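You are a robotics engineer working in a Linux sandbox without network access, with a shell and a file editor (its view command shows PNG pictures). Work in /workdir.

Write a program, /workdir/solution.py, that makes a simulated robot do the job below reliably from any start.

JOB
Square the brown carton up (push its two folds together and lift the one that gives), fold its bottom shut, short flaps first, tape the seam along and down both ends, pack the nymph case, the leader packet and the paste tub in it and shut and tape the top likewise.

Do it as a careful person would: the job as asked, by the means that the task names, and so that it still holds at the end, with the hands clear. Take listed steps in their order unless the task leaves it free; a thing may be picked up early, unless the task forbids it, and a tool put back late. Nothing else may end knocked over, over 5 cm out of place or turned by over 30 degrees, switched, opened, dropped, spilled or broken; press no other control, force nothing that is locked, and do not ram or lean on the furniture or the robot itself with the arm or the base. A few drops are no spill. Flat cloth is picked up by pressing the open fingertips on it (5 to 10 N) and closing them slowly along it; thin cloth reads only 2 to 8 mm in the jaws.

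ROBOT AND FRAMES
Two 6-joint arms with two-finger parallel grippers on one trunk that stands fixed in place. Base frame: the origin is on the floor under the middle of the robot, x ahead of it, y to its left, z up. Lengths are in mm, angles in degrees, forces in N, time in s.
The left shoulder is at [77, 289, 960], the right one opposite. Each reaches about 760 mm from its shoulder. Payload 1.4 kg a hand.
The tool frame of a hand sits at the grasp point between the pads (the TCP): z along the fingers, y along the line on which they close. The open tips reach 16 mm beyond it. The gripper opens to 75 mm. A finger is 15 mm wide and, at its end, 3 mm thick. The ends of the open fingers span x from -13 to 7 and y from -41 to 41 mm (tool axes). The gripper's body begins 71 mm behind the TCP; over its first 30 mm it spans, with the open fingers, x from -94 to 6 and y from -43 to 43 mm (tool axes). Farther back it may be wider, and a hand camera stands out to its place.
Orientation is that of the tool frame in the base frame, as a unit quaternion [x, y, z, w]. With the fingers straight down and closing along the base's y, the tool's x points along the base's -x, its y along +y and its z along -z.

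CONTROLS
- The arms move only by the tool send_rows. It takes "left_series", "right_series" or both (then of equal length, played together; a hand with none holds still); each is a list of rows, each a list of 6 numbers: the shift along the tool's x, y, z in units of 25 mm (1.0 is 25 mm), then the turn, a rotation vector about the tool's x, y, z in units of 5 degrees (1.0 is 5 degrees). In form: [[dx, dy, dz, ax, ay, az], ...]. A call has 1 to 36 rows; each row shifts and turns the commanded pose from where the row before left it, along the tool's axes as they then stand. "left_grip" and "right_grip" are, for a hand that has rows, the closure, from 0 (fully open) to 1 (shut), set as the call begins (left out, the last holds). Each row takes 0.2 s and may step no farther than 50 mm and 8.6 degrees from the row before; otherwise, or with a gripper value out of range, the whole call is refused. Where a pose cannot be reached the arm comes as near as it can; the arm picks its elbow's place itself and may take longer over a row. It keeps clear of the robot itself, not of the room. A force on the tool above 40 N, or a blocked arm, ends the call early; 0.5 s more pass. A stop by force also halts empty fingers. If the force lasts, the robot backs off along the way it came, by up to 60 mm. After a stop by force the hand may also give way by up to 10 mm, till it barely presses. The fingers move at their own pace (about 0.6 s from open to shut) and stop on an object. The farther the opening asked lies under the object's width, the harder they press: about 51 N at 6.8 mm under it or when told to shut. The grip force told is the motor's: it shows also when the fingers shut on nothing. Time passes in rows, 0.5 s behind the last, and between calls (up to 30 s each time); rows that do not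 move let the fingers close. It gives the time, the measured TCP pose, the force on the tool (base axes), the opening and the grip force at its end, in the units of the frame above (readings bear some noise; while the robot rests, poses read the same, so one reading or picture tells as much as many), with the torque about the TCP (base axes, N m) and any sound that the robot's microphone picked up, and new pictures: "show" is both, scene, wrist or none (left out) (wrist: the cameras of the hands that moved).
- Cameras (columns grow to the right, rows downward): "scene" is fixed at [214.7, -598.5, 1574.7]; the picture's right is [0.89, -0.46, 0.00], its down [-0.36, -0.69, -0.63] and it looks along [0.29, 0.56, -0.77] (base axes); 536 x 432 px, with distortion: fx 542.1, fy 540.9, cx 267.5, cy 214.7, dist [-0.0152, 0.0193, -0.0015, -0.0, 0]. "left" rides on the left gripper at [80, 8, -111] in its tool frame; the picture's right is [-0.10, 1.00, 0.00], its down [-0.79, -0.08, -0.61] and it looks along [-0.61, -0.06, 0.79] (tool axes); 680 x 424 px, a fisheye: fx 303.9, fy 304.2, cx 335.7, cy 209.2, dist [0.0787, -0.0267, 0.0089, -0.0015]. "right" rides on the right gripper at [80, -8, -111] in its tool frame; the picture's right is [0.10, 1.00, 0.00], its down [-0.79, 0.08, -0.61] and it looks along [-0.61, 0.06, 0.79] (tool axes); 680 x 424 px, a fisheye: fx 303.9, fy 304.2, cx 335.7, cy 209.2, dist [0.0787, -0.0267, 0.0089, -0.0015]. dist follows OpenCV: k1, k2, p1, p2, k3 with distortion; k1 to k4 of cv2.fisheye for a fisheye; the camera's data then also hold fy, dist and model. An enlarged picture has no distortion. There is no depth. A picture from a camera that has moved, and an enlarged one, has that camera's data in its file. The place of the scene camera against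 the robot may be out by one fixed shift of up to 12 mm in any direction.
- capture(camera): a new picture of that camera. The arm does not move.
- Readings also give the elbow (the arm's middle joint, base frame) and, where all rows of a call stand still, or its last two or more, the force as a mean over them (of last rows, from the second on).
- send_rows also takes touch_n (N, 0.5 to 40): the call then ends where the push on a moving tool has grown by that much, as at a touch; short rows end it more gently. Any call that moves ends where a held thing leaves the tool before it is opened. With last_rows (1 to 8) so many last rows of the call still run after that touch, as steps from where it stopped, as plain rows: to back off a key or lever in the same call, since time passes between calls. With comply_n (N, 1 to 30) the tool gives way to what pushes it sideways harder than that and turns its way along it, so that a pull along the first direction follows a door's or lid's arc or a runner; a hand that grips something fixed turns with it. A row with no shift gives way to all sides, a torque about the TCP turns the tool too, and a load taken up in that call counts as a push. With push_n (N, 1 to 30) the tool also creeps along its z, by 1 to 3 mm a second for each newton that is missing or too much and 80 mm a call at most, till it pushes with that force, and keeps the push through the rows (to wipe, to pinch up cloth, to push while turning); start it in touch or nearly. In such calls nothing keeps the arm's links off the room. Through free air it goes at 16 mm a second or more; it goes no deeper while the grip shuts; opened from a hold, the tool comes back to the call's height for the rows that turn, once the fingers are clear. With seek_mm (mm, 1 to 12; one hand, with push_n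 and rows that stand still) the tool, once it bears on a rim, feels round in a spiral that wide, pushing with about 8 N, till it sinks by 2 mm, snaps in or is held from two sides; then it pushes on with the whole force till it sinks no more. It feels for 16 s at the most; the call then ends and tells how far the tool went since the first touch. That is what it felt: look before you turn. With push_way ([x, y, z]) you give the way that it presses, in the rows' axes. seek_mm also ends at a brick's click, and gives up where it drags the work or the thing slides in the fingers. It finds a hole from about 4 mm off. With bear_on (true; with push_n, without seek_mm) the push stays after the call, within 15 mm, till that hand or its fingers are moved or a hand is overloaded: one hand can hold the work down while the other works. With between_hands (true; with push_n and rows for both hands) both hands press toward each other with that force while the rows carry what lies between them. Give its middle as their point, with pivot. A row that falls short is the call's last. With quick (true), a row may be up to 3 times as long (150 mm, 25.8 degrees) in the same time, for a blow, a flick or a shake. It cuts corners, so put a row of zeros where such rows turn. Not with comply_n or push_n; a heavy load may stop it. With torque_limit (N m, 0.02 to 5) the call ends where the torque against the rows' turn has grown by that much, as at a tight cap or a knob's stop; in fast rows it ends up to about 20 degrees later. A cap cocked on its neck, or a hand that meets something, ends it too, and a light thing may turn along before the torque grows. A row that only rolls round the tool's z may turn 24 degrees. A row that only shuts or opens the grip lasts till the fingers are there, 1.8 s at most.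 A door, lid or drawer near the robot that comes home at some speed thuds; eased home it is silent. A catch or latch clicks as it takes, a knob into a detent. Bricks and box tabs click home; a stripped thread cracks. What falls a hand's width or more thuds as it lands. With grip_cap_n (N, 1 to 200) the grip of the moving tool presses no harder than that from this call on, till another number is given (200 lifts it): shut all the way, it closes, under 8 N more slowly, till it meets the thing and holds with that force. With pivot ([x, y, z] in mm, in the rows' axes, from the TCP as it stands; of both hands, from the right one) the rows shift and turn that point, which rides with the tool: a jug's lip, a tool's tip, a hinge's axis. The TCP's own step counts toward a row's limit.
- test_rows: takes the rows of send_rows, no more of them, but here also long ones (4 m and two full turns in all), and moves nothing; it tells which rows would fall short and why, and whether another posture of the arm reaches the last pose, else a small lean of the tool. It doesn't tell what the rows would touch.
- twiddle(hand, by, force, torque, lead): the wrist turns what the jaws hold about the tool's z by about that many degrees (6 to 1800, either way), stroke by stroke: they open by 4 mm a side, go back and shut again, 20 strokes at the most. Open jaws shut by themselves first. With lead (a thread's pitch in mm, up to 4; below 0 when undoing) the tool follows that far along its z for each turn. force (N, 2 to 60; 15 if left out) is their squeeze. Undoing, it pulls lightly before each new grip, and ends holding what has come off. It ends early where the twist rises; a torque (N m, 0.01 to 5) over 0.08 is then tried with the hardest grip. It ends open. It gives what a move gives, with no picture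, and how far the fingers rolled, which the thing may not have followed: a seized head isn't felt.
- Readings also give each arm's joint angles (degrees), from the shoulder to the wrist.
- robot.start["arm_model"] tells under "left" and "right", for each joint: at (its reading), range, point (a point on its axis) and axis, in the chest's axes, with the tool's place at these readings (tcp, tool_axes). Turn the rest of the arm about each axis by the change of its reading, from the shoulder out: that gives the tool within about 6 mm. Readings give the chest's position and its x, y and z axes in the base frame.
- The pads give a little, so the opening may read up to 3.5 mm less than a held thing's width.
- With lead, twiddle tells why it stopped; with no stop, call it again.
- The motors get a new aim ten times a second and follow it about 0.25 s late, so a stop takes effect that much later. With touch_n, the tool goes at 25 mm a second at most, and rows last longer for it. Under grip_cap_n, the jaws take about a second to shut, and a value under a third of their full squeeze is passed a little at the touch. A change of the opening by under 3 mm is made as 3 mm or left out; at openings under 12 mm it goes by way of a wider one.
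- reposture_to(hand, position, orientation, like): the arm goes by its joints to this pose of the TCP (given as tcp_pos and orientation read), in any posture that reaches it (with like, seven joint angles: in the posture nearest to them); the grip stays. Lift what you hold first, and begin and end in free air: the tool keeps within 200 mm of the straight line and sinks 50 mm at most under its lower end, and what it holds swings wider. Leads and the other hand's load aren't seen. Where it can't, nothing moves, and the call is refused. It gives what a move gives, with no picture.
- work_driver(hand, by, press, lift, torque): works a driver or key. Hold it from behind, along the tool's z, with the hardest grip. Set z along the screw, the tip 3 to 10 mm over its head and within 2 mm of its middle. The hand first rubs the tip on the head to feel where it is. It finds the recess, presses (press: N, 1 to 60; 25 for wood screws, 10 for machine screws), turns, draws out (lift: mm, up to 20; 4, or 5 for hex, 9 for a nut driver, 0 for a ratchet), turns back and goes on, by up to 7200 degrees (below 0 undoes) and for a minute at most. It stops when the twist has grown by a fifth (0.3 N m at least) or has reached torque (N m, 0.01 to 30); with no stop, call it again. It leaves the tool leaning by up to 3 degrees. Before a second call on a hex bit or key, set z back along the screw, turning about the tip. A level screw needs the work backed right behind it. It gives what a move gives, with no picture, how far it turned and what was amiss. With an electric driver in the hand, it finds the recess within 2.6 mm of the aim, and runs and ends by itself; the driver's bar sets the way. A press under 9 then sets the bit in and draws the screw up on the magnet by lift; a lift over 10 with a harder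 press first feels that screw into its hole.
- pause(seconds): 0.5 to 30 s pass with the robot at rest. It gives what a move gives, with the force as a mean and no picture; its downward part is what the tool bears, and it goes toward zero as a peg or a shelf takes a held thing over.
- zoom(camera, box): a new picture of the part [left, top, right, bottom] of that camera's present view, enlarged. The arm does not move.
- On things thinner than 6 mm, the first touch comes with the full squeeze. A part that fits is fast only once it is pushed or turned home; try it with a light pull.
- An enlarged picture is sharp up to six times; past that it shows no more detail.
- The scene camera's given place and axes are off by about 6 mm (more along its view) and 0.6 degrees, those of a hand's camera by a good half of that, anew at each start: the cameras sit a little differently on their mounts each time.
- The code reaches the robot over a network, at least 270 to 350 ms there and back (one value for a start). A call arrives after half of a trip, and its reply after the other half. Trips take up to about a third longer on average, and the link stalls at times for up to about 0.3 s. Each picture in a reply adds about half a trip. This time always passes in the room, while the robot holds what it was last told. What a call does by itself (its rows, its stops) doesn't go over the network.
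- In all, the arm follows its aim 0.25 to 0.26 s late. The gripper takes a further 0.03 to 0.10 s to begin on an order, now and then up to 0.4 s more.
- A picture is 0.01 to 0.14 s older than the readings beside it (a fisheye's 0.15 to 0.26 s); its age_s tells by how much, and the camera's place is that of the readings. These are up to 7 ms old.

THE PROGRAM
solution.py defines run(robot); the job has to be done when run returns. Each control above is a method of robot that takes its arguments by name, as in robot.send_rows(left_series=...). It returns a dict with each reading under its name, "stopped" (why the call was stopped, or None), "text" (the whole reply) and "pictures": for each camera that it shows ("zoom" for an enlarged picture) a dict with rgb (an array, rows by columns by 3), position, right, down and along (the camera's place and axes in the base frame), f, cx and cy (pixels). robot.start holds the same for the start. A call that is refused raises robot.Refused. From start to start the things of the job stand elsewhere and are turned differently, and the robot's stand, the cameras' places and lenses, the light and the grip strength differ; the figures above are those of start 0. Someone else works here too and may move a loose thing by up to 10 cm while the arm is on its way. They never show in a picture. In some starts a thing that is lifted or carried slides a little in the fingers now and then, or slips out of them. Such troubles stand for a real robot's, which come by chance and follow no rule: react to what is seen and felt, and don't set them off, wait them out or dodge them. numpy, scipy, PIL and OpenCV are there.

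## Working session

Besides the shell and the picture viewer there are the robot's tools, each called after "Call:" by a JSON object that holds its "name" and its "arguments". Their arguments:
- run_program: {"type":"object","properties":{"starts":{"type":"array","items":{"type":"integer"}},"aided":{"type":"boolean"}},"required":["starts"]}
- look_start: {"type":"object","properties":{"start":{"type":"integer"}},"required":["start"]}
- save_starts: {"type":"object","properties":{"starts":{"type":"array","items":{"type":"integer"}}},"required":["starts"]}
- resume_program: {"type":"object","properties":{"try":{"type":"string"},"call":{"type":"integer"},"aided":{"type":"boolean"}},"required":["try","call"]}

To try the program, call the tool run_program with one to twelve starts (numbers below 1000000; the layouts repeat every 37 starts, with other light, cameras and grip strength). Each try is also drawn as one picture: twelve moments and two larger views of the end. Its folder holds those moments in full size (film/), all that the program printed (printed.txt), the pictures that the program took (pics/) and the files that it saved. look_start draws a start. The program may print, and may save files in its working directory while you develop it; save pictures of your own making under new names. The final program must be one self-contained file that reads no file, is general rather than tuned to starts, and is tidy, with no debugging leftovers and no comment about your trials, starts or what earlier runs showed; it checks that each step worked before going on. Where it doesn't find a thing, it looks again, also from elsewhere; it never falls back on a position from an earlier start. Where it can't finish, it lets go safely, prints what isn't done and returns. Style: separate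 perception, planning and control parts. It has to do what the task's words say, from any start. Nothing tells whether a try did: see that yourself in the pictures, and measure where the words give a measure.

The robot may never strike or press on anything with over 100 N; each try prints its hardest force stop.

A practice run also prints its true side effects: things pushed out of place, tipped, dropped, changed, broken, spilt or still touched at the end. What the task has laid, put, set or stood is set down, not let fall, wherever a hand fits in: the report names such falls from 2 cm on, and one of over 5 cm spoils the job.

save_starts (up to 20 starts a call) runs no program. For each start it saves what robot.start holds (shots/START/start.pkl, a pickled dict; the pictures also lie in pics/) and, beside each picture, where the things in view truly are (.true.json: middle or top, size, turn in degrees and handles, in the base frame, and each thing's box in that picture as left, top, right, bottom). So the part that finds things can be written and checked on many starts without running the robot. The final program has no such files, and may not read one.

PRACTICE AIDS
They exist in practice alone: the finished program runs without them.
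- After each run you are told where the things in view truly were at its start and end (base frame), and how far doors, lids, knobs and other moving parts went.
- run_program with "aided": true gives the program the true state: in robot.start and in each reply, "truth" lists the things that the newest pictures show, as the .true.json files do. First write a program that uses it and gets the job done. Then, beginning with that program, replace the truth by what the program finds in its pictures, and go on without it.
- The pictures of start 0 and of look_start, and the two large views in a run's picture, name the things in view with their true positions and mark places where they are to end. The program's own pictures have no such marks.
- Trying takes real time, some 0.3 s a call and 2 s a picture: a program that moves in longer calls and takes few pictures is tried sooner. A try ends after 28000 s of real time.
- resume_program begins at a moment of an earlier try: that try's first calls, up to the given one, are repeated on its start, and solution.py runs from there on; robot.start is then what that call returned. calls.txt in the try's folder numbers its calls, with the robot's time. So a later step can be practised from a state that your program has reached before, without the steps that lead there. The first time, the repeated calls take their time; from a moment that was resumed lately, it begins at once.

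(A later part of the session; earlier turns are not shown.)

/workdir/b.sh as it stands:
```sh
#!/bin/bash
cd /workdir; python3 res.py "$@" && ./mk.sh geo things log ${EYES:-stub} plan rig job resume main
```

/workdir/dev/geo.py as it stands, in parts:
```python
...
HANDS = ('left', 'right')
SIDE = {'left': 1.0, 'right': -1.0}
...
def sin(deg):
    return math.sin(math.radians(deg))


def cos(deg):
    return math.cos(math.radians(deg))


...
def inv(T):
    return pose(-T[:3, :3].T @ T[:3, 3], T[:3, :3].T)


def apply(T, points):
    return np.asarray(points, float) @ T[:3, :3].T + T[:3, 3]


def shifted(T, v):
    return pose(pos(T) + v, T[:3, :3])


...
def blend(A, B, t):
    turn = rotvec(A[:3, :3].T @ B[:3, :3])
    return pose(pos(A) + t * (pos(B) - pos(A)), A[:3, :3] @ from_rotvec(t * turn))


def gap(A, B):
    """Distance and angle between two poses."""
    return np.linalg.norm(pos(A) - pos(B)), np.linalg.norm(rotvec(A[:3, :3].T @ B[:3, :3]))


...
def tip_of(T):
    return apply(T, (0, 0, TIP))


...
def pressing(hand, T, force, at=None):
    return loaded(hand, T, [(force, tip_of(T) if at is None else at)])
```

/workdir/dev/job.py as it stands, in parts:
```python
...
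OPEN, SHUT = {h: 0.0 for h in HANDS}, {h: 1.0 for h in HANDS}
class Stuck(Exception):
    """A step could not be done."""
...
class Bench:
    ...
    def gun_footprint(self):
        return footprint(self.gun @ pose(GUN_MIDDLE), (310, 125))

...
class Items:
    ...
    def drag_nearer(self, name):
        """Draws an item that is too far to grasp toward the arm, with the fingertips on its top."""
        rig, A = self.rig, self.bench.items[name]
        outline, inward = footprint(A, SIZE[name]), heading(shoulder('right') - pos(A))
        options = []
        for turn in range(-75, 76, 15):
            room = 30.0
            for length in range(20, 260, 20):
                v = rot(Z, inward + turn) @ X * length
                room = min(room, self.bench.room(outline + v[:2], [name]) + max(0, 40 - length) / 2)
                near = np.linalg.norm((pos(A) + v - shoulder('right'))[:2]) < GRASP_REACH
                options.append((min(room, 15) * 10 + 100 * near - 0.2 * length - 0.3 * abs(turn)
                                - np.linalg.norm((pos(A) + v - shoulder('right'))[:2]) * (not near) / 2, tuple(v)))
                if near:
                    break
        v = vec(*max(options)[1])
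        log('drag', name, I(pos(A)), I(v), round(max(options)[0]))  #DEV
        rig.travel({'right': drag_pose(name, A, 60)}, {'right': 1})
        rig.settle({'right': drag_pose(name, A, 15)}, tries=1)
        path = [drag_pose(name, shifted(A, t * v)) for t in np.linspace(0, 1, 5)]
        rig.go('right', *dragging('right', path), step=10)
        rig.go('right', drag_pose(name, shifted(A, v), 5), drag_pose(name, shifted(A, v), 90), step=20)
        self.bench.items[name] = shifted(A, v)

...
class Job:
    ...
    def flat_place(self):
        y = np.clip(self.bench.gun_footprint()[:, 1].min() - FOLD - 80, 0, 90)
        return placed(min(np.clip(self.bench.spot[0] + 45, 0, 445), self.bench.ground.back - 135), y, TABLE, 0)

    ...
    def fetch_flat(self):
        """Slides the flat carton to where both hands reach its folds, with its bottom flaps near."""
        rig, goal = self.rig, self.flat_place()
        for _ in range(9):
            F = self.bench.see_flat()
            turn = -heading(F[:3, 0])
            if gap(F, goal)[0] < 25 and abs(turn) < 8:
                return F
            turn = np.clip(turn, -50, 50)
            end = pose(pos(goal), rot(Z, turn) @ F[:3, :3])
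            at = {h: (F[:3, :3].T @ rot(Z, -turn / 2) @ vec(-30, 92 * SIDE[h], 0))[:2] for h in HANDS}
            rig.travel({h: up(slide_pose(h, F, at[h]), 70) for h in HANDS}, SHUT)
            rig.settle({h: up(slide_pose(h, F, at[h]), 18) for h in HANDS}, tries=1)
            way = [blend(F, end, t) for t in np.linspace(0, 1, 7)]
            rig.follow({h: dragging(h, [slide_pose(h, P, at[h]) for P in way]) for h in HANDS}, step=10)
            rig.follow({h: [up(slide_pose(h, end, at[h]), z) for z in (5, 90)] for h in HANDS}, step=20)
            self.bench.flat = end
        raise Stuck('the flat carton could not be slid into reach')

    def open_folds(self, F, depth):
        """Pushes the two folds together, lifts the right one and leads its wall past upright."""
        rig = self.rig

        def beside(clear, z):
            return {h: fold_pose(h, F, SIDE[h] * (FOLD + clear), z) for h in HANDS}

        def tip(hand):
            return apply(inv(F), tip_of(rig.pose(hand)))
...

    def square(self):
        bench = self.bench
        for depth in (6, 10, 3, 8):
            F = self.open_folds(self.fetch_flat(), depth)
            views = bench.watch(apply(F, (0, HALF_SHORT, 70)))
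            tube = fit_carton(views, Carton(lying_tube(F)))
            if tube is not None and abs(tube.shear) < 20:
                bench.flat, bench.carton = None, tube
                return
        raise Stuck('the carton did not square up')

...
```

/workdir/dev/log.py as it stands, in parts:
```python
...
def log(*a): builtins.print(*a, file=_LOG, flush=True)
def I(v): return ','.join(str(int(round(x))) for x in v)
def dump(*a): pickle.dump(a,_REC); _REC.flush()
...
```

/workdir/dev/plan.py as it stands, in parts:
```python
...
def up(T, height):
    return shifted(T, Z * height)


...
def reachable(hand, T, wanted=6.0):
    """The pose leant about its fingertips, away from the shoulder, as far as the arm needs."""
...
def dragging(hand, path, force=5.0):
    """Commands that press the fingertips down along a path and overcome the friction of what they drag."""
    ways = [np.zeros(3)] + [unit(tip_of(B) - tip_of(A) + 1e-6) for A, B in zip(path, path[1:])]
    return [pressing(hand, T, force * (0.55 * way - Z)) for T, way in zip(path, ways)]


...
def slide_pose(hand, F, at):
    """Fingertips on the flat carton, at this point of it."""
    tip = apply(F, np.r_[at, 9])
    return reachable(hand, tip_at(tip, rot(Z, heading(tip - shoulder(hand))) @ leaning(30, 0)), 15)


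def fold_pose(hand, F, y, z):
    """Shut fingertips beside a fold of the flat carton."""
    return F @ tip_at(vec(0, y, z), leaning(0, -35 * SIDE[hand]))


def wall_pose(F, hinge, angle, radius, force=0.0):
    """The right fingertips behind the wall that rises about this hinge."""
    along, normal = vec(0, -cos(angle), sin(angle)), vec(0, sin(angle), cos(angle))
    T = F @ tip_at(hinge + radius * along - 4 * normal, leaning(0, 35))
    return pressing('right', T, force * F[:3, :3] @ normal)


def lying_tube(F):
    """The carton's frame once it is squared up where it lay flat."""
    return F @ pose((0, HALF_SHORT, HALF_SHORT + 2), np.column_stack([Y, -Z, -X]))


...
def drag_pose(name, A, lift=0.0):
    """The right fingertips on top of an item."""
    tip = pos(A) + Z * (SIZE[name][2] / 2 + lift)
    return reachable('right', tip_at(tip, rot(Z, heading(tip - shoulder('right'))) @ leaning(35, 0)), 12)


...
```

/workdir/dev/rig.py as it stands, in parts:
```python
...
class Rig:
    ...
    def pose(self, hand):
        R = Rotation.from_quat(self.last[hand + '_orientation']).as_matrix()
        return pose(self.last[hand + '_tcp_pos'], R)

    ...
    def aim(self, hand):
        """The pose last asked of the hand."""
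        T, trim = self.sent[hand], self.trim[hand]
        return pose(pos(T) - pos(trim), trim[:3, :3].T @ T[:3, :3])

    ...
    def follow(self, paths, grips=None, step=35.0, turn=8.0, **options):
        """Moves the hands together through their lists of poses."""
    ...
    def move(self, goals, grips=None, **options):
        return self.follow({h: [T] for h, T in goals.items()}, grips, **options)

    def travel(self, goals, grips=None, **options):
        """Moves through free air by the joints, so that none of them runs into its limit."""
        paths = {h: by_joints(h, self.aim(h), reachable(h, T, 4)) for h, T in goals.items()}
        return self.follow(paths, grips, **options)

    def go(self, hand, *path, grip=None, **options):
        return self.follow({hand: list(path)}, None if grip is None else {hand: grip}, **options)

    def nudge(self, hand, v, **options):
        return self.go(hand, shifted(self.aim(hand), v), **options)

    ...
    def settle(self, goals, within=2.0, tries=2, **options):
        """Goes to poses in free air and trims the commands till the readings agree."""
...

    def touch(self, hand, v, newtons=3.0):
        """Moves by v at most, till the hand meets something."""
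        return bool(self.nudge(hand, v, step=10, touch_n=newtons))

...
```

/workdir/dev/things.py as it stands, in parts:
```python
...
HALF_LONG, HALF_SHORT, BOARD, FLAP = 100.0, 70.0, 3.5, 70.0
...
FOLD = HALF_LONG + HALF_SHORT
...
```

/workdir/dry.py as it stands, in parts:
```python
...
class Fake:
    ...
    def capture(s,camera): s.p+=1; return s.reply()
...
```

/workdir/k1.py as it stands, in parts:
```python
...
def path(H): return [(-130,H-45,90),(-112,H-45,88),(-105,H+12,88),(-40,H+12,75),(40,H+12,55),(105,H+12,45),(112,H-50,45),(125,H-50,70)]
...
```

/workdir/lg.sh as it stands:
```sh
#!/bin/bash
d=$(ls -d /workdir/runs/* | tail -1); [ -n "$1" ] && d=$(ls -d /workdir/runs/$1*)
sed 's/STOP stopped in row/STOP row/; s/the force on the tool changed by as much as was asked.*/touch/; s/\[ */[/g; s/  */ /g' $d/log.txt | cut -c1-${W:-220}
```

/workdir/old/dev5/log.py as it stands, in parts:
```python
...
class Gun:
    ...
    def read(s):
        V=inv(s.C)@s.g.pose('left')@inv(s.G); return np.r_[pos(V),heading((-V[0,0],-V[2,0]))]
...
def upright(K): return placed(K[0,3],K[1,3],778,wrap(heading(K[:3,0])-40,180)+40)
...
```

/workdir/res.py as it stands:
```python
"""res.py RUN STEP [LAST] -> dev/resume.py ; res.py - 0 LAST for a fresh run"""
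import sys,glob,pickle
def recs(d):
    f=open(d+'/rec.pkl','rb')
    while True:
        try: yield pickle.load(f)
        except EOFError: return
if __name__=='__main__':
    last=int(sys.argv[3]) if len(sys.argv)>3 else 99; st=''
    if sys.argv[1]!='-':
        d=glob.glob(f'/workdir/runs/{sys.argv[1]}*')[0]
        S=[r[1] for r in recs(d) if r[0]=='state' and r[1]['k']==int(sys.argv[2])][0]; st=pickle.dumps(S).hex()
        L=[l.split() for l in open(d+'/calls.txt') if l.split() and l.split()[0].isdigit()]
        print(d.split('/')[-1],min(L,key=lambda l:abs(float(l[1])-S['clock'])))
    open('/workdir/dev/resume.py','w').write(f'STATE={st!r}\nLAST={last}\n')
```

View /workdir/runs/058_start10/film.png

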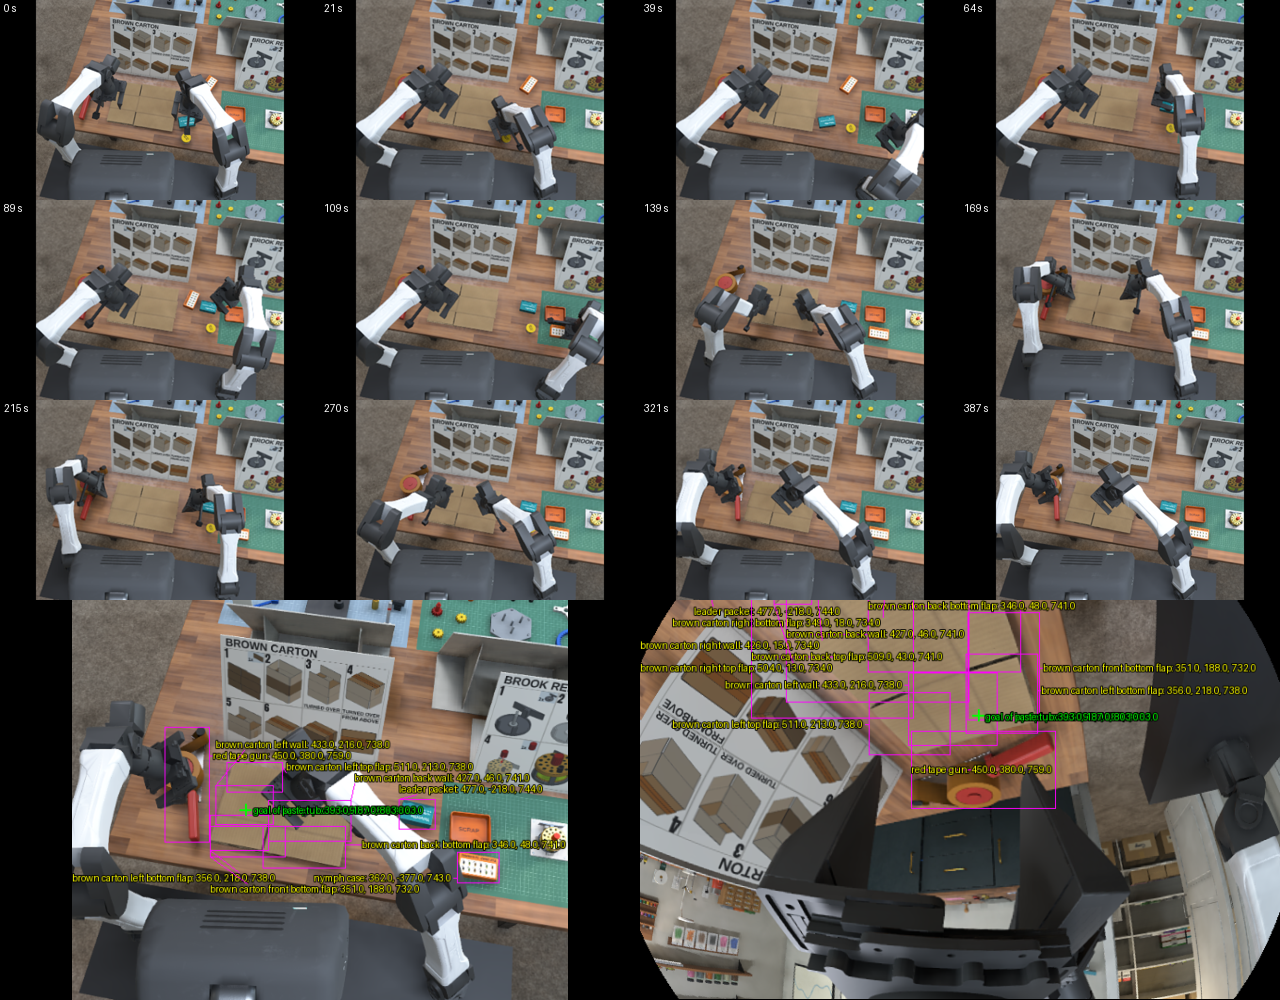

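```bash
cd /workdir; grep -l "square_exp" runs/*/solution.py | head -20; grep -n "square_exp(g" -A22 runs/025*/solution.py | tail -40; grep -n "square_exp(g" -A22 runs/014*/solution.py | tail -32
```

```text
runs/011_start20/solution.py
runs/012_start20/solution.py
```

```bash
cd /workdir; ls runs | head -30 | tr '\n' ' '; grep -n "^def run" -A60 runs/012*/solution.py | head -70; cat runs/012*/printed.txt | cut -c1-200 | head -60
```

```text
003_start2 004_start2 005_start2 006_start2 007_start10 008_start10 009_start16 010_start20 011_start20 012_start20 013_start20 014_start20 015_start20 016_start20 017_start20 018_start20 019_start20 020_start20 021_start20 022_start20 023_start20 024_start20 025_start20 026_start20 027_start20 028_start20 029_start20 030_start20 031_start20 032_start20 196:def run(robot):
197-    g=Rig(robot)
198-    arc,at=square_exp(g,vec(435,180,730),(30,55))
199-    for top in (90,110,125,140):
200-        g.play({'right':[at('right',arc(b,130)) for b in np.linspace(50,top,12)[1:]]}); g.snap(top)
201-        g.play({'right':[at('right',arc(b,130)) for b in np.linspace(top,50,12)[1:]]}); g.snap('back')
202-        robot.pause(seconds=10); g.snap('10s')
203-
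```

```bash
cd /workdir; cat runs/012*/log.txt | cut -c1-220 | head -70
```

```text
{'left': np.float64(735.5203608709007), 'right': np.float64(729.9388813004098)} {'left': array([434.6, 244.7, 735. ]), 'right': array([433.9, -93.8, 734.7])}
5 0 [433.  245.1 734.4] [426.6 -90.7 735.3] [0.8 2.4 1.4] [ 2.5 -2.2 -1.2]
10 0 [434.9 243.8 735. ] [427.2 -88.6 737.2] [0.4 5.7 1.3] [-1.8 -6.9 -0.4]
12 6 [434.8 243.4 735.2] [425.9 -88.1 741.5] [-0.6  7.6  2.1] [ 0.1 -7.6 -2.2]
15 12 [434.8 242.4 735.4] [424.1 -86.6 748.5] [-2.5 10.1  2. ] [ 1.5 -9.7 -2.1]
15 24 [435.  242.2 735.4] [425.1 -85.4 762.2] [-2.5 10.1  1.2] [ 0.9 -9.9 -1.5]
   T  walls 10.9/10.9/169.1 | b l/r/f/b 0.0/-0.0/0.0/0.0 | t l/r/f/b 0.0/-0.0/0.2/0.0 | gun=[454, 415, 759] y0 t0
#14 t=26 l p=436,255,748 dp=1,6,-1 dr=1,0,0 F=-1,2,2 w=0 
#14 t=26 r p=429,-96,768 dp=-6,-8,-3 dr=-3,0,1 F=-2,-5,1 w=0 
#15 t=28 r p=429,-90,797 dp=-6,-17,-12 dr=-5,0,2 F=0,-10,0 w=0 
   T 30 walls 8.6/8.6/171.4 | b l/r/f/b 0.0/-0.0/0.0/0.0 | t l/r/f/b 0.0/-0.0/0.1/0.0 | gun=[454, 415, 759] y0 t0
#16 t=30 r p=429,-53,844 dp=-6,-18,-7 dr=-5,0,1 F=0,-13,10 w=0 
   T 55 walls 44.3/44.2/135.8 | b l/r/f/b 0.0/-0.0/0.0/0.0 | t l/r/f/b 0.0/-0.0/0.1/0.0 | gun=[454, 415, 759] y0 t0
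#17 t=33 r p=430,47,886 dp=-5,7,12 dr=3,0,1 F=-2,-2,8 w=0 
   T 90 walls 93.1/93.1/86.9 | b l/r/f/b 0.0/-0.0/0.0/0.0 | t l/r/f/b 0.0/-0.0/0.1/0.0 | gun=[454, 415, 759] y0 t0
#18 t=37 r p=428,-45,851 dp=-7,-2,7 dr=0,2,0 F=1,-8,11 w=0 
   T back walls 48.8/48.8/131.2 | b l/r/f/b 0.0/-0.0/0.1/0.0 | t l/r/f/b 0.0/-0.0/0.1/0.0 | gun=[454, 415, 759] y0 t0
   T 10s walls 48.3/48.3/131.7 | b l/r/f/b 0.0/-0.0/0.1/0.0 | t l/r/f/b 0.0/-0.0/0.1/0.0 | gun=[454, 415, 759] y0 t0
#19 t=52 r p=424,85,869 dp=-11,1,3 dr=0,1,2 F=-5,-5,2 w=0 
   T 110 walls 127.4/127.4/52.6 | b l/r/f/b 0.0/-0.0/0.1/0.0 | t l/r/f/b 4.7/-0.0/0.1/-1.1 | gun=[454, 415, 759] y0 t0
#20 t=55 r p=430,-44,840 dp=-5,0,-3 dr=-1,1,0 F=4,2,0 w=0 
   T back walls 69.2/69.2/110.8 | b l/r/f/b 0.0/-0.0/0.1/0.0 | t l/r/f/b 1.3/-0.0/0.1/-1.1 | gun=[454, 415, 759] y0 t0
   T 10s walls 69.2/69.2/110.8 | b l/r/f/b 0.0/-0.0/0.1/0.0 | t l/r/f/b 1.3/-0.0/0.1/-1.1 | gun=[454, 415, 759] y0 t0
#21 t=70 r p=422,90,851 dp=-13,-24,0 dr=-5,3,1 F=-2,-20,15 w=0 
   T 125 walls 135.0/135.0/45.0 | b l/r/f/b 0.0/-0.0/0.6/0.0 | t l/r/f/b 1.9/-0.0/0.1/-1.1 | gun=[454, 415, 759] y0 t0
#22 t=73 r p=429,-44,840 dp=-6,-1,-4 dr=-2,1,0 F=3,1,-1 w=0 
   T back walls 82.0/82.0/98.0 | b l/r/f/b 0.0/-0.0/0.6/0.0 | t l/r/f/b 1.3/-0.0/0.1/-1.1 | gun=[454, 415, 759] y0 t0
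   T 10s walls 82.0/82.0/98.0 | b l/r/f/b 0.0/-0.0/0.6/0.0 | t l/r/f/b 1.3/-0.0/0.1/-1.1 | gun=[454, 415, 759] y0 t0
#23 t=88 r p=423,92,854 dp=-12,-48,26 dr=-5,4,1 F=5,-3,9 w=0 STOP stopped in row 11 (right hand): the force on the tool passed its limit at 50 N (the readings are from after the stop); the commanded pose is now the measu
   T 140 walls 135.0/135.0/45.0 | b l/r/f/b 0.0/-0.0/0.6/0.0 | t l/r/f/b 1.8/-0.0/0.4/-1.0 | gun=[454, 415, 759] y0 t0
#24 t=92 r p=426,-86,880 dp=-9,-43,36 dr=-6,5,1 F=4,0,0 w=0 
   T back walls 87.2/87.2/92.8 | b l/r/f/b 0.0/-0.0/0.6/0.0 | t l/r/f/b 1.3/-0.0/0.4/-1.0 | gun=[454, 415, 759] y0 t0
   T 10s walls 87.2/87.2/92.8 | b l/r/f/b 0.0/-0.0/0.6/0.0 | t l/r/f/b 1.3/-0.0/0.4/-1.0 | gun=[454, 415, 759] y0 t0
```

```bash
cd /workdir; grep -n "^def run" -A40 runs/013*/solution.py | head -50; cat runs/013*/log.txt | cut -c1-200 | head -40; head -3 runs/013*/calls.txt; grep -n "def square" -A45 old/dev5/*.py | cut -c1-220 | head -70
```

```text
166:def run(robot):
167-    g=Rig(robot)
168-    g.both({'left':(g.cmd['left'][0]+vec(0,20,130),g.cmd['left'][1]),'right':(g.cmd['right'][0]+vec(0,0,60),g.cmd['right'][1])})
169-    RG=rot(Y,-30)@DOWN
170-    RR=rot(X,35)@DOWN
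171-    g.both({'left':(vec(390,398,830),RG),'right':(vec(410,60,920),RR)},{'left':0.3})
172-    def settle(h,p,R,n=2):
173-        for i in range(n):
174-            q,S=g.pose(h); c,C=g.cmd[h]
175-            g.go(h,c+(p-q)*0.8,from_rotvec(0.8*rotvec(R@S.T))@C)
176-    g.go('left',vec(390,398,800),RG,show='wrist')
177-    g.go('left',vec(390,398,756),RG,step=15); settle('left',vec(390,398,756),RG,1)
178-    g.go('left',g.cmd['left'][0],grip=1); g.go('left',g.cmd['left'][0],show='wrist')
179-    P0,R0=g.pose('left')
180-    roller=R0.T@(vec(595.5,364.5,759)-P0); G=R0.T
181-    print(roller)
182-    g.go('left',g.cmd['left'][0]+vec(0,0,50),step=8)
183-    r=robot.pause(seconds=1); print(r['left_mean force'],r['left_moment'])
184-    r=robot.capture(camera='left'); tr(r)
185-    g.touch('right',vec(410,60,860),6)
186-    def gun(pos,yaw):
187-        R=rot(Z,yaw)@G.T
188-        return pos-R@roller,R
189-    # wall: point and directions
190-    w0=vec(426,233,815); n=rot(Z,-5)@Y; t=rot(Z,-5)@-X
191-    g.go('left',*gun(w0-t*110+n*50,-50),step=15,turn=4,show='both'); tr(g.last)
192-    g.touch('left',gun(w0-t*110-n*10,-50)[0],4,show='wrist'); print(g.last['text'][-300:])
193-    for k in range(4):
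194-        g.go('left',g.cmd['left'][0]+t*35-n*(8 if k==0 else 0),step=7,show='both'); tr(g.last); print(g.last['text'][-150:])
195-
#1 t=105 l p=439,278,873 dp=4,-3,-4 dr=0,0,1 F=1,-1,-1 w=0 
#1 t=105 r p=429,-87,938 dp=3,0,-3 dr=0,-1,0 F=0,0,-1 w=0 
#2 t=107 l p=383,390,827 dp=-7,-8,-3 dr=-2,2,0 F=2,0,-2 w=53 
#2 t=107 r p=406,59,924 dp=-4,-1,4 dr=1,0,1 F=-2,-1,0 w=0 
#3 t=108 l p=385,394,801 dp=-5,-4,1 dr=-1,2,0 F=0,0,0 w=53 
#4 t=110 l p=387,394,756 dp=-3,-4,0 dr=-1,1,0 F=-1,0,1 w=53 
#5 t=111 l p=391,398,756 dp=-1,-4,0 dr=-1,1,1 F=0,-1,2 w=53 
#6 t=112 l p=391,398,756 dp=-1,-3,0 dr=0,1,0 F=-2,0,4 w=22 
#7 t=113 l p=391,398,756 dp=-1,-3,0 dr=-1,1,0 F=-2,0,3 w=22 
[-177.8  -34.   100.4]
#8 t=116 l p=382,396,799 dp=-11,-5,-7 dr=-1,3,1 F=1,0,-6 w=22 
[0.84, -0.18, -5.86] [-0.09, 0.31, 0.04]
   T  walls 87.2/87.2/92.8 | b l/r/f/b 0.0/-0.0/0.6/0.0 | t l/r/f/b 1.3/-0.0/0.4/-1.0 | c=[417, 133, 732] y-95 t0 | gun=[442, 414, 797] y0 t4
#9 t=121 r p=409,64,893 dp=-1,4,33 dr=2,0,1 F=-1,-1,0 w=0 STOP stopped in row 5 (right hand): the force on the tool changed by as much as was asked; the commanded pose now lies on the row's line, as f
#10 t=124 l p=417,451,800 dp=-17,0,-12 dr=1,5,2 F=-2,-1,-3 w=22 
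   T  walls 87.2/87.2/92.8 | b l/r/f/b 0.0/-0.0/0.6/0.0 | t l/r/f/b 1.3/-0.0/-/-1.0 | c=[417, 133, 732] y-95 t0 | gun=[470, 418, 790] y-48 t7
#11 t=128 l p=408,389,798 dp=-21,-2,-15 dr=0,6,1 F=3,2,-5 w=22 
 angles: [33.8, 43.1, 0.0, 73.4, 41.2, 60.6, 39.1]
right_elbow: [227.0, -189.1, 1152.9]
left joints allow a turn about the tool's z of: [50.0, -190.0]
chest position: [0.3, -0.1, 960.1]
chest axes: [[1.0, 0.0, -0.0001], [0.0, 1.0, -0.0001], [0.0001, 0.0001, 1.0]]
stops so far: 1, the hardest at 50 N
#12 t=130 l p=373,382,801 dp=-21,-4,-11 dr=0,6,2 F=2,1,-4 w=22 
   T  walls 77.4/77.4/102.6 | b l/r/f/b 0.0/-0.0/0.6/0.0 | t l/r/f/b 1.3/-0.0/-/-1.0 | c=[414, 113, 732] y-102 t0 | gun=[426, 349, 792] y-49 t7
-200.0]
chest position: [0.2, -0.1, 960.1]
chest axes: [[1.0, 0.0, -0.0001], [0.0, 1.0, 0.0], [0.0001, 0.0, 1.0]]
stops so far: 1, the hardest at 50 N
#13 t=132 l p=338,387,803 dp=-20,-2,-9 dr=0,6,2 F=2,2,-4 w=22 
   T  walls 77.0/77.0/103.0 | b l/r/f/b 0.0/-0.0/0.6/0.0 | t l/r/f/b 1.3/-0.0/-/-1.0 | c=[413, 112, 732] y-102 t0 | gun=[391, 355, 793] y-49 t7

chest position: [0.2, -0.1, 960.1]
chest axes: [[1.0, 0.0, -0.0001], [0.0, 1.0, -0.0001], [0.0001, 0.0001, 1.0]]
stops so far: 1, the hardest at 50 N
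#14 t=135 l p=306,392,805 dp=-18,-1,-7 dr=1,6,2 F=3,0,-5 w=22 
   T  walls 76.9/76.9/103.1 | b l/r/f/b 0.0/-0.0/0.6/0.0 | t l/r/f/b 1.3/-0.0/-/-1.0 | c=[413, 112, 732] y-102 t0 | gun=[358, 360, 796] y-49 t7
-210.0]
chest position: [0.2, -0.1, 960.1]
chest axes: [[1.0, 0.0, 0.0], [0.0, 1.0, -0.0001], [0.0, 0.0001, 1.0]]
1 3.5 s send_rows
2 4.9 s send_rows
3 7.2 s send_rows
old/dev5/sq.py:1:def square_exp(g, c, upto=(20,40,65,90), zr=3):
old/dev5/sq.py-2-    RR={'left':rot(X,-35)@DOWN,'right':rot(X,35)@DOWN}
old/dev5/sq.py-3-    def at(h,tip): return tip-16*RR[h][:,2],RR[h]
old/dev5/sq.py-4-    def tipof(h): p,R=g.pose(h); return p+16*R[:,2]
old/dev5/sq.py-5-    g.quiet=True
old/dev5/sq.py-6-    g.both({'left':at('left',c+vec(0,110,100)),'right':at('right',c+vec(0,-300,100))},{'left':1,'right':1})
old/dev5/sq.py-7-    g.both({'left':at('left',c+vec(0,110,25)),'right':at('right',c+vec(0,-300,20))})
old/dev5/sq.py-8-    zt={}
old/dev5/sq.py-9-    for h in SIDE:
old/dev5/sq.py-10-        g.touch(h,g.cmd[h][0]-vec(0,0,40),3); zt[h]=tipof(h)[2]
old/dev5/sq.py-11-    g.go('left',*at('left',vec(c[0],c[1]+60,zt['left']+1)),step=8)
old/dev5/sq.py-12-    g.go('right',*at('right',vec(c[0],c[1]-295,zt['right']+zr+3)),step=8)
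old/dev5/sq.py-13-    g.go('right',g.cmd['right'][0]+vec(0,3,zt['right']+zr-tipof('right')[2]),step=8)
old/dev5/sq.py-14-    g.touch('right',g.cmd['right'][0]+vec(0,40,0),3)
old/dev5/sq.py-15-    tip={h:tipof(h) for h in SIDE}; print(zt,tip)
old/dev5/sq.py-16-    for k,(F,lift) in enumerate([(5,0),(10,0),(12,6),(15,12),(15,24)]):
old/dev5/sq.py-17-        want={h:at(h,tip[h]+vec(0,0,lift if h=='right' else 0)) for h in SIDE}
old/dev5/sq.py-18-        r=g.both({h:pressing(h,*want[h],vec(0,-SIDE[h]*F,-2 if h=='left' else 0),16*RR[h][:,2]) for h in SIDE},step=4,turn=2)
old/dev5/sq.py-19-        print(F,lift,tipof('left'),tipof('right'),g.force('left'),g.force('right'))
old/dev5/sq.py-20-    g.quiet=False
old/dev5/sq.py-21-    g.snap()
old/dev5/sq.py-22-    B=vec(c[0],tip['right'][1]+143,zt['right']+1)
old/dev5/sq.py-23-    def arc(a,rad): return B+vec(0,-rad*math.cos(math.radians(a)),rad*math.sin(math.radians(a)))
old/dev5/sq.py-24-    g.both({'left':pressing('left',*at('left',tip['left']),vec(0,-3,-2)),'right':at('right',arc(12,130))},step=4,turn=2)
old/dev5/sq.py-25-    prev=12
old/dev5/sq.py-26-    for a in upto:
old/dev5/sq.py-27-        g.play({'right':[at('right',arc(b,130)) for b in np.linspace(prev,a,6)[1:]]}); prev=a
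old/dev5/sq.py-28-        g.snap(a)
old/dev5/sq.py-29-    return arc,at
```

```bash
cd /workdir; python3 - <<'E'
s=open('dev/plan.py').read()
s=s.replace("tip = apply(F, np.r_[at, 9])","tip = apply(F, np.r_[at, 11])")
a=s.index("def wall_pose("); b=s.index("def lying_tube")
s=s[:a]+'''def wall_pose(F, hinge, angle, radius=130.0):
    """The right fingertips behind the wall that rises about this hinge."""
    return fold_pose('right', F, hinge[0] - radius * cos(angle), hinge[1] + radius * sin(angle))


'''+s[b:]
open('dev/plan.py','w').write(s)
s=open('dev/rig.py').read()
s=s.replace('''    def touch(self''','''    def drag(self, paths):
        """Draws a thing along under the fingertips, till the readings say that they have arrived."""
        self.follow({h: dragging(h, path) for h, path in paths.items()}, step=10)
        for _ in range(2):
            short = {h: (tip_of(path[-1]) - tip_of(self.pose(h))) * (1, 1, 0) for h, path in paths.items()}
            if max(map(np.linalg.norm, short.values())) > 6:
                self.move({h: shifted(self.aim(h), short[h]) for h in paths}, step=8)
        self.follow({h: [up(path[-1], 8), up(path[-1], 90)] for h, path in paths.items()}, step=20)

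    def touch(self''')
open('dev/rig.py','w').write(s)
s=open('dev/job.py').read()
s=s.replace('''        path = [drag_pose(name, shifted(A, t * v)) for t in np.linspace(0, 1, 5)]
        rig.go('right', *dragging('right', path), step=10)
        rig.go('right', drag_pose(name, shifted(A, v), 5), drag_pose(name, shifted(A, v), 90), step=20)
''','''        rig.drag({'right': [drag_pose(name, shifted(A, t * v)) for t in np.linspace(0, 1, 5)]})
''')
s=s.replace('''            way = [blend(F, end, t) for t in np.linspace(0, 1, 7)]
            rig.follow({h: dragging(h, [slide_pose(h, P, at[h]) for P in way]) for h in HANDS}, step=10)
            rig.follow({h: [up(slide_pose(h, end, at[h]), z) for z in (5, 90)] for h in HANDS}, step=20)
''','''            rig.drag({h: [slide_pose(h, blend(F, end, t), at[h]) for t in np.linspace(0, 1, 7)] for h in HANDS})
''')
s=s.replace("y = np.clip(self.bench.gun_footprint()[:, 1].min() - FOLD - 80, 0, 90)","y = min(self.bench.gun_footprint()[:, 1].min() - FOLD - 130, 70)")
s=s.replace("if gap(F, goal)[0] < 25 and abs(turn) < 8:","if gap(F, goal)[0] < 18 and abs(turn) < 6:")
a=s.index("    def open_folds(self"); b=s.index("    def square(self)")
s=s[:a]+'''    def open_folds(self, F, height):
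        """Pushes the two folds together, lifts the right one and leads its wall past upright."""
        rig = self.rig

        def beside(clear, z):
            return {h: fold_pose(h, F, SIDE[h] * (FOLD + clear), z) for h in HANDS}

        def tip(hand):
            return apply(inv(F), tip_of(rig.pose(hand)))[1:]

        rig.travel(beside(20, 90), SHUT)
        rig.settle(beside(20, 18), tries=1)
        for h, lift in (('left', 2.0), ('right', height)):
            rig.touch(h, -35 * Z)
            level = min(tip(h)[1], 6) + lift
            rig.go(h, beside(14, level + 4)[h], step=8)
            rig.go(h, beside(8, level + 2)[h], step=8)
            rig.nudge(h, Z * (level - tip(h)[1]) - 3 * SIDE[h] * F[:3, 1])
        rig.touch('right', 32 * F[:3, 1])
        tips = {h: tip(h) for h in HANDS}
        for force, lift in ((5, 0), (10, 0), (12, 6), (15, 12), (15, 24)):
            goals = {h: fold_pose(h, F, *tips[h] + (0, lift * (h == 'right'))) for h in HANDS}
            pushes = {h: -SIDE[h] * force * F[:3, 1] - 2 * Z * (h == 'left') for h in HANDS}
            rig.move({h: pressing(h, goals[h], pushes[h]) for h in HANDS}, step=4, turn=2)
        log('folds', I(tips['left']), I(tips['right']), I(tip('left')), I(tip('right')))  #DEV
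        left, hinge = tips['left'][0], tips['right'] + (2 * HALF_SHORT + 3, -2)
        if tip('left')[0] - tip('right')[0] > 2 * FOLD - 28:
            stop = pressing('left', fold_pose('left', F, *tips['left']), -3 * F[:3, 1] - 2 * Z)
            rig.move({'left': stop, 'right': wall_pose(F, hinge, 12)}, step=4, turn=2)
            rig.go('right', *[wall_pose(F, hinge, a) for a in range(18, 55, 6)], step=12)
            for _ in range(3):
                rig.go('right', *[wall_pose(F, hinge, a) for a in np.linspace(60, 118, 12)])
                rig.go('right', *[wall_pose(F, hinge, a) for a in np.linspace(110, 50, 6)])
            rig.move({'left': fold_pose('left', F, left + 20, 15), 'right': wall_pose(F, hinge, 40, 150)}, step=15)
        rig.move({h: reachable(h, fold_pose(h, F, y, 190)) for h, y in zip(HANDS, (left + 40, -FOLD))})
        return F @ pose((0, left - FOLD - 40, 0))

'''+s[b:]
s=s.replace("for depth in (6, 10, 3, 8):\n            F = self.open_folds(self.fetch_flat(), depth)","for height in (3.0, 1.5, 5.0, 2.5):\n            F = self.open_folds(self.fetch_flat(), height)")
open('dev/job.py','w').write(s)
E
./b.sh 057 1 99
```

```text
057_start10 ['73', '123.7', 's', 'pause']
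```

Call:
{"name": "resume_program", "arguments": {"try": "057_start10", "call": 73, "aided": true}}

```text
start 10: the program ran to its end; ended at 442 s after 171 calls; force stops 2, the hardest at 41 N; side effects: none; picture: runs/059_start10/film.png
truly, at the start (base frame, mm): nymph case middle [603.0, -208.0, 743.0], turned 153.0 degrees; brown carton inside top [395.0, 180.0, 803.0], turned -90.0 degrees; leader packet middle [381.0, -120.0, 744.0], turned 108.0 degrees; paste tub middle [294.0, -128.0, 746.0], turned -130.0 degrees; brown carton left bottom flap middle [358.0, 210.0, 738.0], turned to 0.0 degrees (shut 90.0, open 0.0); brown carton front bottom flap middle [354.0, 180.0, 732.0], turned to 0.0 degrees (shut 90.0, open 0.0); brown carton left wall middle [435.0, 210.0, 738.0], turned to 2.0 degrees (shut 90.0, open 0.0); brown carton back bottom flap middle [354.0, 40.0, 741.0], turned to 0.0 degrees (shut 90.0, open 0.0); brown carton back wall middle [435.0, 40.0, 741.0], turned to 178.0 degrees (shut 90.0, open 0.0); brown carton left top flap middle [512.0, 210.0, 738.0], turned to 0.0 degrees (shut 90.0, open 0.0); brown carton front top flap middle [516.0, 180.0, 732.0], turned to 0.0 degrees (shut 90.0, open 0.0); red tape gun middle [454.0, 415.0, 759.0], turned 0.0 degrees; brown carton back top flap middle [516.0, 40.0, 741.0], turned to 0.0 degrees (shut 90.0, open 0.0); scrap tray middle [460.0, -355.0, 741.0], turned -87.0 degrees; carton leaflet middle [699.0, 110.0, 863.0], turned -90.0 degrees
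truly, at the end (base frame, mm): brown carton middle [436.0, 148.0, 732.0], turned -93.0 degrees; nymph case middle [362.0, -377.0, 743.0], turned 89.0 degrees; brown carton inside top [397.0, 150.0, 803.0], turned -93.0 degrees; leader packet middle [477.0, -219.0, 744.0], turned 85.0 degrees; paste tub middle [362.0, -240.0, 746.0], turned -153.0 degrees; brown carton back bottom flap middle [349.0, 17.0, 773.0], turned to 0.1 degrees (shut 90.0, open 0.0); brown carton back wall middle [430.0, 13.0, 773.0], turned to 164.4 degrees (shut 90.0, open 0.0); brown carton right bottom flap middle [351.0, -16.0, 751.0], turned to 0.1 degrees (shut 90.0, open 0.0); brown carton left bottom flap middle [360.0, 184.0, 754.0], turned to 0.2 degrees (shut 90.0, open 0.0); brown carton right wall middle [429.0, -20.0, 751.0], turned to 15.6 degrees (shut 90.0, open 0.0); brown carton left wall middle [438.0, 181.0, 754.0], turned to 15.6 degrees (shut 90.0, open 0.0); brown carton front bottom flap middle [355.0, 151.0, 732.0], turned to 0.2 degrees (shut 90.0, open 0.0); brown carton back top flap middle [511.0, 10.0, 773.0], turned to 0.1 degrees (shut 90.0, open 0.0); brown carton right top flap middle [506.0, -23.0, 751.0], turned to 0.9 degrees (shut 90.0, open 0.0); brown carton left top flap middle [515.0, 177.0, 754.0], turned to 0.0 degrees (shut 90.0, open 0.0); brown carton front top flap middle [518.0, 144.0, 732.0], turned to 0.1 degrees (shut 90.0, open 0.0)
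truly, parts that move: brown carton left bottom flap turns from 90 (shut) to 0 (open) degrees: 0 at the start, 0 to 0.3 on the way, 0.2 at the end; brown carton front bottom flap turns from 90 (shut) to 0 (open) degrees: 0 at the start, 0 to 0.2 on the way, 0.2 at the end; brown carton left wall turns from 90 (shut) to 0 (open) degrees: 2 at the start, 2 to 57.2 on the way, 15.6 at the end; brown carton back bottom flap turns from 90 (shut) to 0 (open) degrees: 0 at the start, 0 to 0.1 on the way, 0.1 at the end; brown carton back wall turns from 90 (shut) to 0 (open) degrees: 178 at the start, 122.8 to 178 on the way, 164.4 at the end; brown carton left top flap turns from 90 (shut) to 0 (open) degrees: 0 at the start, 0 to 0 on the way, 0 at the end; brown carton front top flap turns from 90 (shut) to 0 (open) degrees: 0 at the start, 0 to 0.1 on the way, 0.1 at the end; brown carton back top flap turns from 90 (shut) to 0 (open) degrees: 0 at the start, 0 to 0.1 on the way, 0.1 at the end
failed square the carton up
```

```bash
cd /workdir; W=200 ./lg.sh | grep -v " watch " | head -42 | cut -c1-170;  W=200 ./lg.sh | grep "folds \|>" | grep -v "^#"
```

```text
== 1 square the carton up
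 > find_flat 435,110,730 yaw0
#133 fetch_flat l 393,204,825 d-5,0,0 r0,1,-2 F1,0,1 w0 m43 r 402,10,824 d2,-3,0 r-1,0,1 F0,0,1 w0 m73 
#135 fetch_flat l 392,205,773 d-6,1,0 r0,1,-1 F0,0,2 w0 m40 r 402,10,772 d3,-3,-1 r-1,-1,0 F0,0,2 w0 m70 
#136 fetch_flat l 398,204,773 d1,0,1 r0,0,0 F1,0,0 w0 m40 r 402,12,772 d3,0,-1 r0,-1,0 F-1,-1,0 w0 m70 
#139 fetch_flat l 392,157,755 d20,13,5 r4,-5,2 F-1,7,9 w0 m40 r 391,-33,759 d23,30,15 r7,-5,0 F1,2,10 w0 m55 
#140 fetch_flat l 382,142,755 d20,8,5 r2,-5,1 F3,4,7 w0 m39 r 388,-46,759 d28,29,15 r7,-6,0 F4,3,10 w0 m51 
#143 fetch_flat l 392,146,845 d9,-2,0 r-1,-2,1 F0,-1,-2 w0 m47 r 391,-39,844 d7,6,-1 r1,-1,0 F1,0,-2 w0 m61 
 > find_flat 427,57,730 yaw-2
#150 open_folds l 438,259,832 d5,3,-1 r0,-2,0 F-2,0,0 w0 m32 r 421,-142,833 d1,0,-1 r0,-1,0 F-2,0,1 w0 m52 
#152 open_folds l 436,256,763 d2,0,1 r0,-1,0 F0,1,1 w0 m43 r 420,-142,762 d1,0,1 r0,-1,0 F-3,0,1 w0 m53 
#153 open_folds l 436,256,759 d3,0,-2 r0,-1,0 F-2,0,1 w0 m43 
#155 open_folds l 435,256,741 d1,0,-2 r-1,0,0 F0,2,1 w0 m45 touch 
#156 open_folds l 433,250,743 d0,0,-4 r-1,0,0 F3,0,-1 w0 m46 
#157 open_folds l 434,244,742 d1,0,-3 r0,0,0 F2,1,-2 w0 m47 
#158 open_folds l 434,241,742 d1,0,-4 r0,0,0 F3,1,-2 w0 m47 
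#160 open_folds r 418,-139,741 d-1,3,1 r1,0,0 F2,0,-1 w0 m53 touch 
#162 open_folds r 421,-136,747 d1,0,-1 r0,-1,0 F0,0,-2 w0 m53 
#163 open_folds r 419,-130,747 d-1,0,1 r0,0,0 F-2,0,-1 w0 m54 
#164 open_folds r 420,-128,746 d0,-1,2 r0,-1,0 F-3,0,1 w0 m54 
#166 open_folds r 421,-111,744 d0,-1,0 r-1,-1,0 F1,1,2 w0 m54 touch 
#167 open_folds l 433,241,740 d1,8,-4 r2,0,0 F-3,6,8 w0 m48 r 422,-109,745 d-1,-8,-5 r-3,-1,0 F1,-3,0 w0 m51 
#169 open_folds l 433,240,740 d3,18,-10 r5,-1,-1 F-2,9,5 w0 m47 r 423,-107,746 d0,-16,-12 r-6,-1,0 F0,-9,0 w0 m48 
#171 open_folds l 434,238,740 d4,21,-13 r6,-2,-1 F0,12,7 w0 m46 r 424,-107,748 d-1,-20,-19 r-7,-1,0 F0,-12,-2 w0 m47 
#172 open_folds l 430,237,741 d2,26,-17 r7,-2,-2 F0,14,5 w0 m44 r 424,-107,755 d-1,-25,-23 r-9,-1,0 F-1,-14,-2 w0 m45 
#174 open_folds l 432,237,740 d3,25,-17 r7,-2,-2 F-1,14,5 w0 m44 r 426,-106,767 d2,-25,-22 r-9,-2,0 F2,-14,-2 w0 m45 
folds 176,-3 -159,0 170,-2 -154,24
#176 open_folds l 433,241,739 d1,3,-2 r0,1,1 F-3,5,7 w0 m48 r 421,-107,762 d0,-11,-7 r-3,-1,0 F-1,-6,0 w0 m54 
#180 open_folds r 414,-83,825 d-9,-38,-22 r-11,0,1 F-1,-19,3 w0 m55 
#183 open_folds r 397,-46,833 d2,2,-1 r1,-1,-1 F2,0,0 w0 m29 !STOP row 11 (right hand): the force on the tool passed its limit at 40 N (the readings are from after th 
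#185 open_folds r 408,-1,850 d2,2,-1 r1,-1,-1 F-2,-1,-1 w0 m33 !STOP row 6 (right hand): the force on the tool passed its limit at 41 N (the readings are from after the 
#188 open_folds r 417,80,848 d-11,-13,-8 r-3,1,1 F-4,-2,-1 w0 m51 
#190 open_folds r 414,-68,839 d-9,-16,-2 r-4,2,0 F3,0,-1 w0 m56 
#194 open_folds r 418,80,848 d-10,-12,-8 r-3,1,1 F-4,-2,0 w0 m51 
#196 open_folds r 414,-67,838 d-9,-15,-4 r-4,2,0 F3,0,0 w0 m56 
#197 open_folds l 439,290,758 d5,28,0 r7,0,1 F0,0,-1 w0 m42 r 418,-97,837 d-3,-13,-1 r-4,1,0 F3,1,-1 w0 m55 
#199 open_folds l 443,290,934 d9,8,1 r7,-1,0 F0,1,-1 w0 m9 r 420,-127,935 d0,-5,1 r-4,0,0 F0,0,-1 w0 m34 
 > fit_carton None
 > find_flat 417,96,730 yaw-6
#211 fetch_flat l 382,216,817 d-2,24,-7 r7,1,-2 F1,0,1 w0 m41 r 366,-17,824 d-10,-18,-1 r-4,1,2 F0,0,2 w0 m65 
#212 fetch_flat l 380,225,764 d-4,32,-8 r7,1,0 F0,0,0 w0 m38 r 363,-21,771 d-13,-22,-2 r-4,2,1 F-1,-1,2 w0 m62 
#213 fetch_flat l 388,200,768 d5,8,-5 r2,-1,-1 F0,0,0 w0 m37 r 377,-3,771 d1,-3,-1 r-1,-1,0 F-1,-3,0 w0 m64 
 > find_flat 435,110,730 yaw0
 > find_flat 427,57,730 yaw-2
folds 176,-3 -159,0 170,-2 -154,24
 > fit_carton None
 > find_flat 417,96,730 yaw-6
 > find_flat 431,64,730 yaw0
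folds 180,-2 -150,-2 176,-3 -142,20
 > fit_carton None
 > find_flat 438,94,730 yaw1
 > find_flat 425,57,730 yaw-2
folds 180,-2 -153,-1 175,-3 -145,20
 > fit_carton None
 > find_flat 434,84,730 yaw0
 > find_flat 424,49,730 yaw-4
folds 180,-2 -152,-2 175,-3 -144,20
 > fit_carton None
<run_path>.Stuck: the carton did not square up
```

```bash
cd /workdir; cat >> dev/log.py <<'E'
def snap(g,tag,cam='scene'):
    r=g.robot.capture(camera=cam); dump('skip'); T={t['name'].replace('brown carton','c'):t for t in r.get('truth',[])}
    log('  snap',tag,' '.join(f"{k[2:].replace(' ','')[:8]}:{I(t['centre'])}@{t.get('now',0):.0f}" for k,t in T.items() if k=='c' or k.endswith('wall')))
E
cp dev/job.py /tmp/job_keep.py
python3 - <<'E'
s=open('dev/job.py').read()
s=s.replace("""            rig.go('right', *[wall_pose(F, hinge, a) for a in range(18, 55, 6)], step=12)
""","""            for a in range(18, 100, 10):
                snap(rig,a)
                if rig.go('right', wall_pose(F, hinge, a), step=12): break
            snap(rig,'end'); snap(rig,'end','left'); snap(rig,'end','right'); raise Stuck('x')
""")
open('dev/job.py','w').write(s)
E
./b.sh 057 1 99; cp /tmp/job_keep.py dev/job.py
```

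```text
057_start10 ['73', '123.7', 's', 'pause']
```

Call:
{"name": "resume_program", "arguments": {"try": "057_start10", "call": 73, "aided": true}}

```text
start 10: the program ran to its end; ended at 195 s after 53 calls; force stops 0; side effects: swap carton is still touched; swap carton right is still touched; swap carton left is still touched; picture: runs/060_start10/film.png
truly, at the start (base frame, mm): nymph case middle [603.0, -208.0, 743.0], turned 153.0 degrees; brown carton inside top [395.0, 180.0, 803.0], turned -90.0 degrees; leader packet middle [381.0, -120.0, 744.0], turned 108.0 degrees; paste tub middle [294.0, -128.0, 746.0], turned -130.0 degrees; brown carton left bottom flap middle [358.0, 210.0, 738.0], turned to 0.0 degrees (shut 90.0, open 0.0); brown carton front bottom flap middle [354.0, 180.0, 732.0], turned to 0.0 degrees (shut 90.0, open 0.0); brown carton left wall middle [435.0, 210.0, 738.0], turned to 2.0 degrees (shut 90.0, open 0.0); brown carton back bottom flap middle [354.0, 40.0, 741.0], turned to 0.0 degrees (shut 90.0, open 0.0); brown carton back wall middle [435.0, 40.0, 741.0], turned to 178.0 degrees (shut 90.0, open 0.0); brown carton left top flap middle [512.0, 210.0, 738.0], turned to 0.0 degrees (shut 90.0, open 0.0); brown carton front top flap middle [516.0, 180.0, 732.0], turned to 0.0 degrees (shut 90.0, open 0.0); red tape gun middle [454.0, 415.0, 759.0], turned 0.0 degrees; brown carton back top flap middle [516.0, 40.0, 741.0], turned to 0.0 degrees (shut 90.0, open 0.0); scrap tray middle [460.0, -355.0, 741.0], turned -87.0 degrees; carton leaflet middle [699.0, 110.0, 863.0], turned -90.0 degrees
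truly, at the end (base frame, mm): brown carton middle [415.0, 170.0, 758.0], turned -95.0 degrees; nymph case middle [362.0, -377.0, 743.0], turned 89.0 degrees; brown carton inside top [377.0, 193.0, 827.0], turned -95.0 degrees; leader packet middle [477.0, -218.0, 744.0], turned 85.0 degrees; paste tub middle [362.0, -240.0, 746.0], turned -153.0 degrees; brown carton left wall middle [418.0, 201.0, 756.0], turned to 2.0 degrees (shut 90.0, open 0.0); brown carton right wall middle [400.0, 7.0, 805.0], turned to 2.0 degrees (shut 90.0, open 0.0); brown carton left top flap middle [495.0, 194.0, 756.0], turned to 0.0 degrees (shut 90.0, open 0.0); brown carton back wall middle [403.0, 38.0, 803.0], turned to 178.0 degrees (shut 90.0, open 0.0); brown carton left bottom flap middle [341.0, 208.0, 756.0], turned to 0.0 degrees (shut 90.0, open 0.0); brown carton right bottom flap middle [323.0, 15.0, 805.0], turned to 0.2 degrees (shut 90.0, open 0.0); brown carton back top flap middle [483.0, 31.0, 803.0], turned to 0.0 degrees (shut 90.0, open 0.0); brown carton front top flap middle [496.0, 163.0, 758.0], turned to -0.0 degrees (shut 90.0, open 0.0); brown carton front bottom flap middle [334.0, 178.0, 758.0], turned to 0.2 degrees (shut 90.0, open 0.0); brown carton back bottom flap middle [322.0, 46.0, 803.0], turned to 0.0 degrees (shut 90.0, open 0.0); red tape gun middle [454.0, 415.0, 759.0], turned 0.0 degrees
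truly, parts that move: brown carton left bottom flap turns from 90 (shut) to 0 (open) degrees: 0 at the start, 0 to 0 on the way, 0 at the end; brown carton front bottom flap turns from 90 (shut) to 0 (open) degrees: 0 at the start, 0 to 0.2 on the way, 0.2 at the end; brown carton left wall turns from 90 (shut) to 0 (open) degrees: 2 at the start, 2 to 2 on the way, 2 at the end; brown carton back bottom flap turns from 90 (shut) to 0 (open) degrees: 0 at the start, 0 to 0 on the way, 0 at the end; brown carton back wall turns from 90 (shut) to 0 (open) degrees: 178 at the start, 178 to 178 on the way, 178 at the end; brown carton left top flap turns from 90 (shut) to 0 (open) degrees: 0 at the start, 0 to 0 on the way, 0 at the end; brown carton front top flap turns from 90 (shut) to 0 (open) degrees: 0 at the start, 0 to 0 on the way, -0 at the end; brown carton back top flap turns from 90 (shut) to 0 (open) degrees: 0 at the start, 0 to 0 on the way, 0 at the end
failed square the carton up
```

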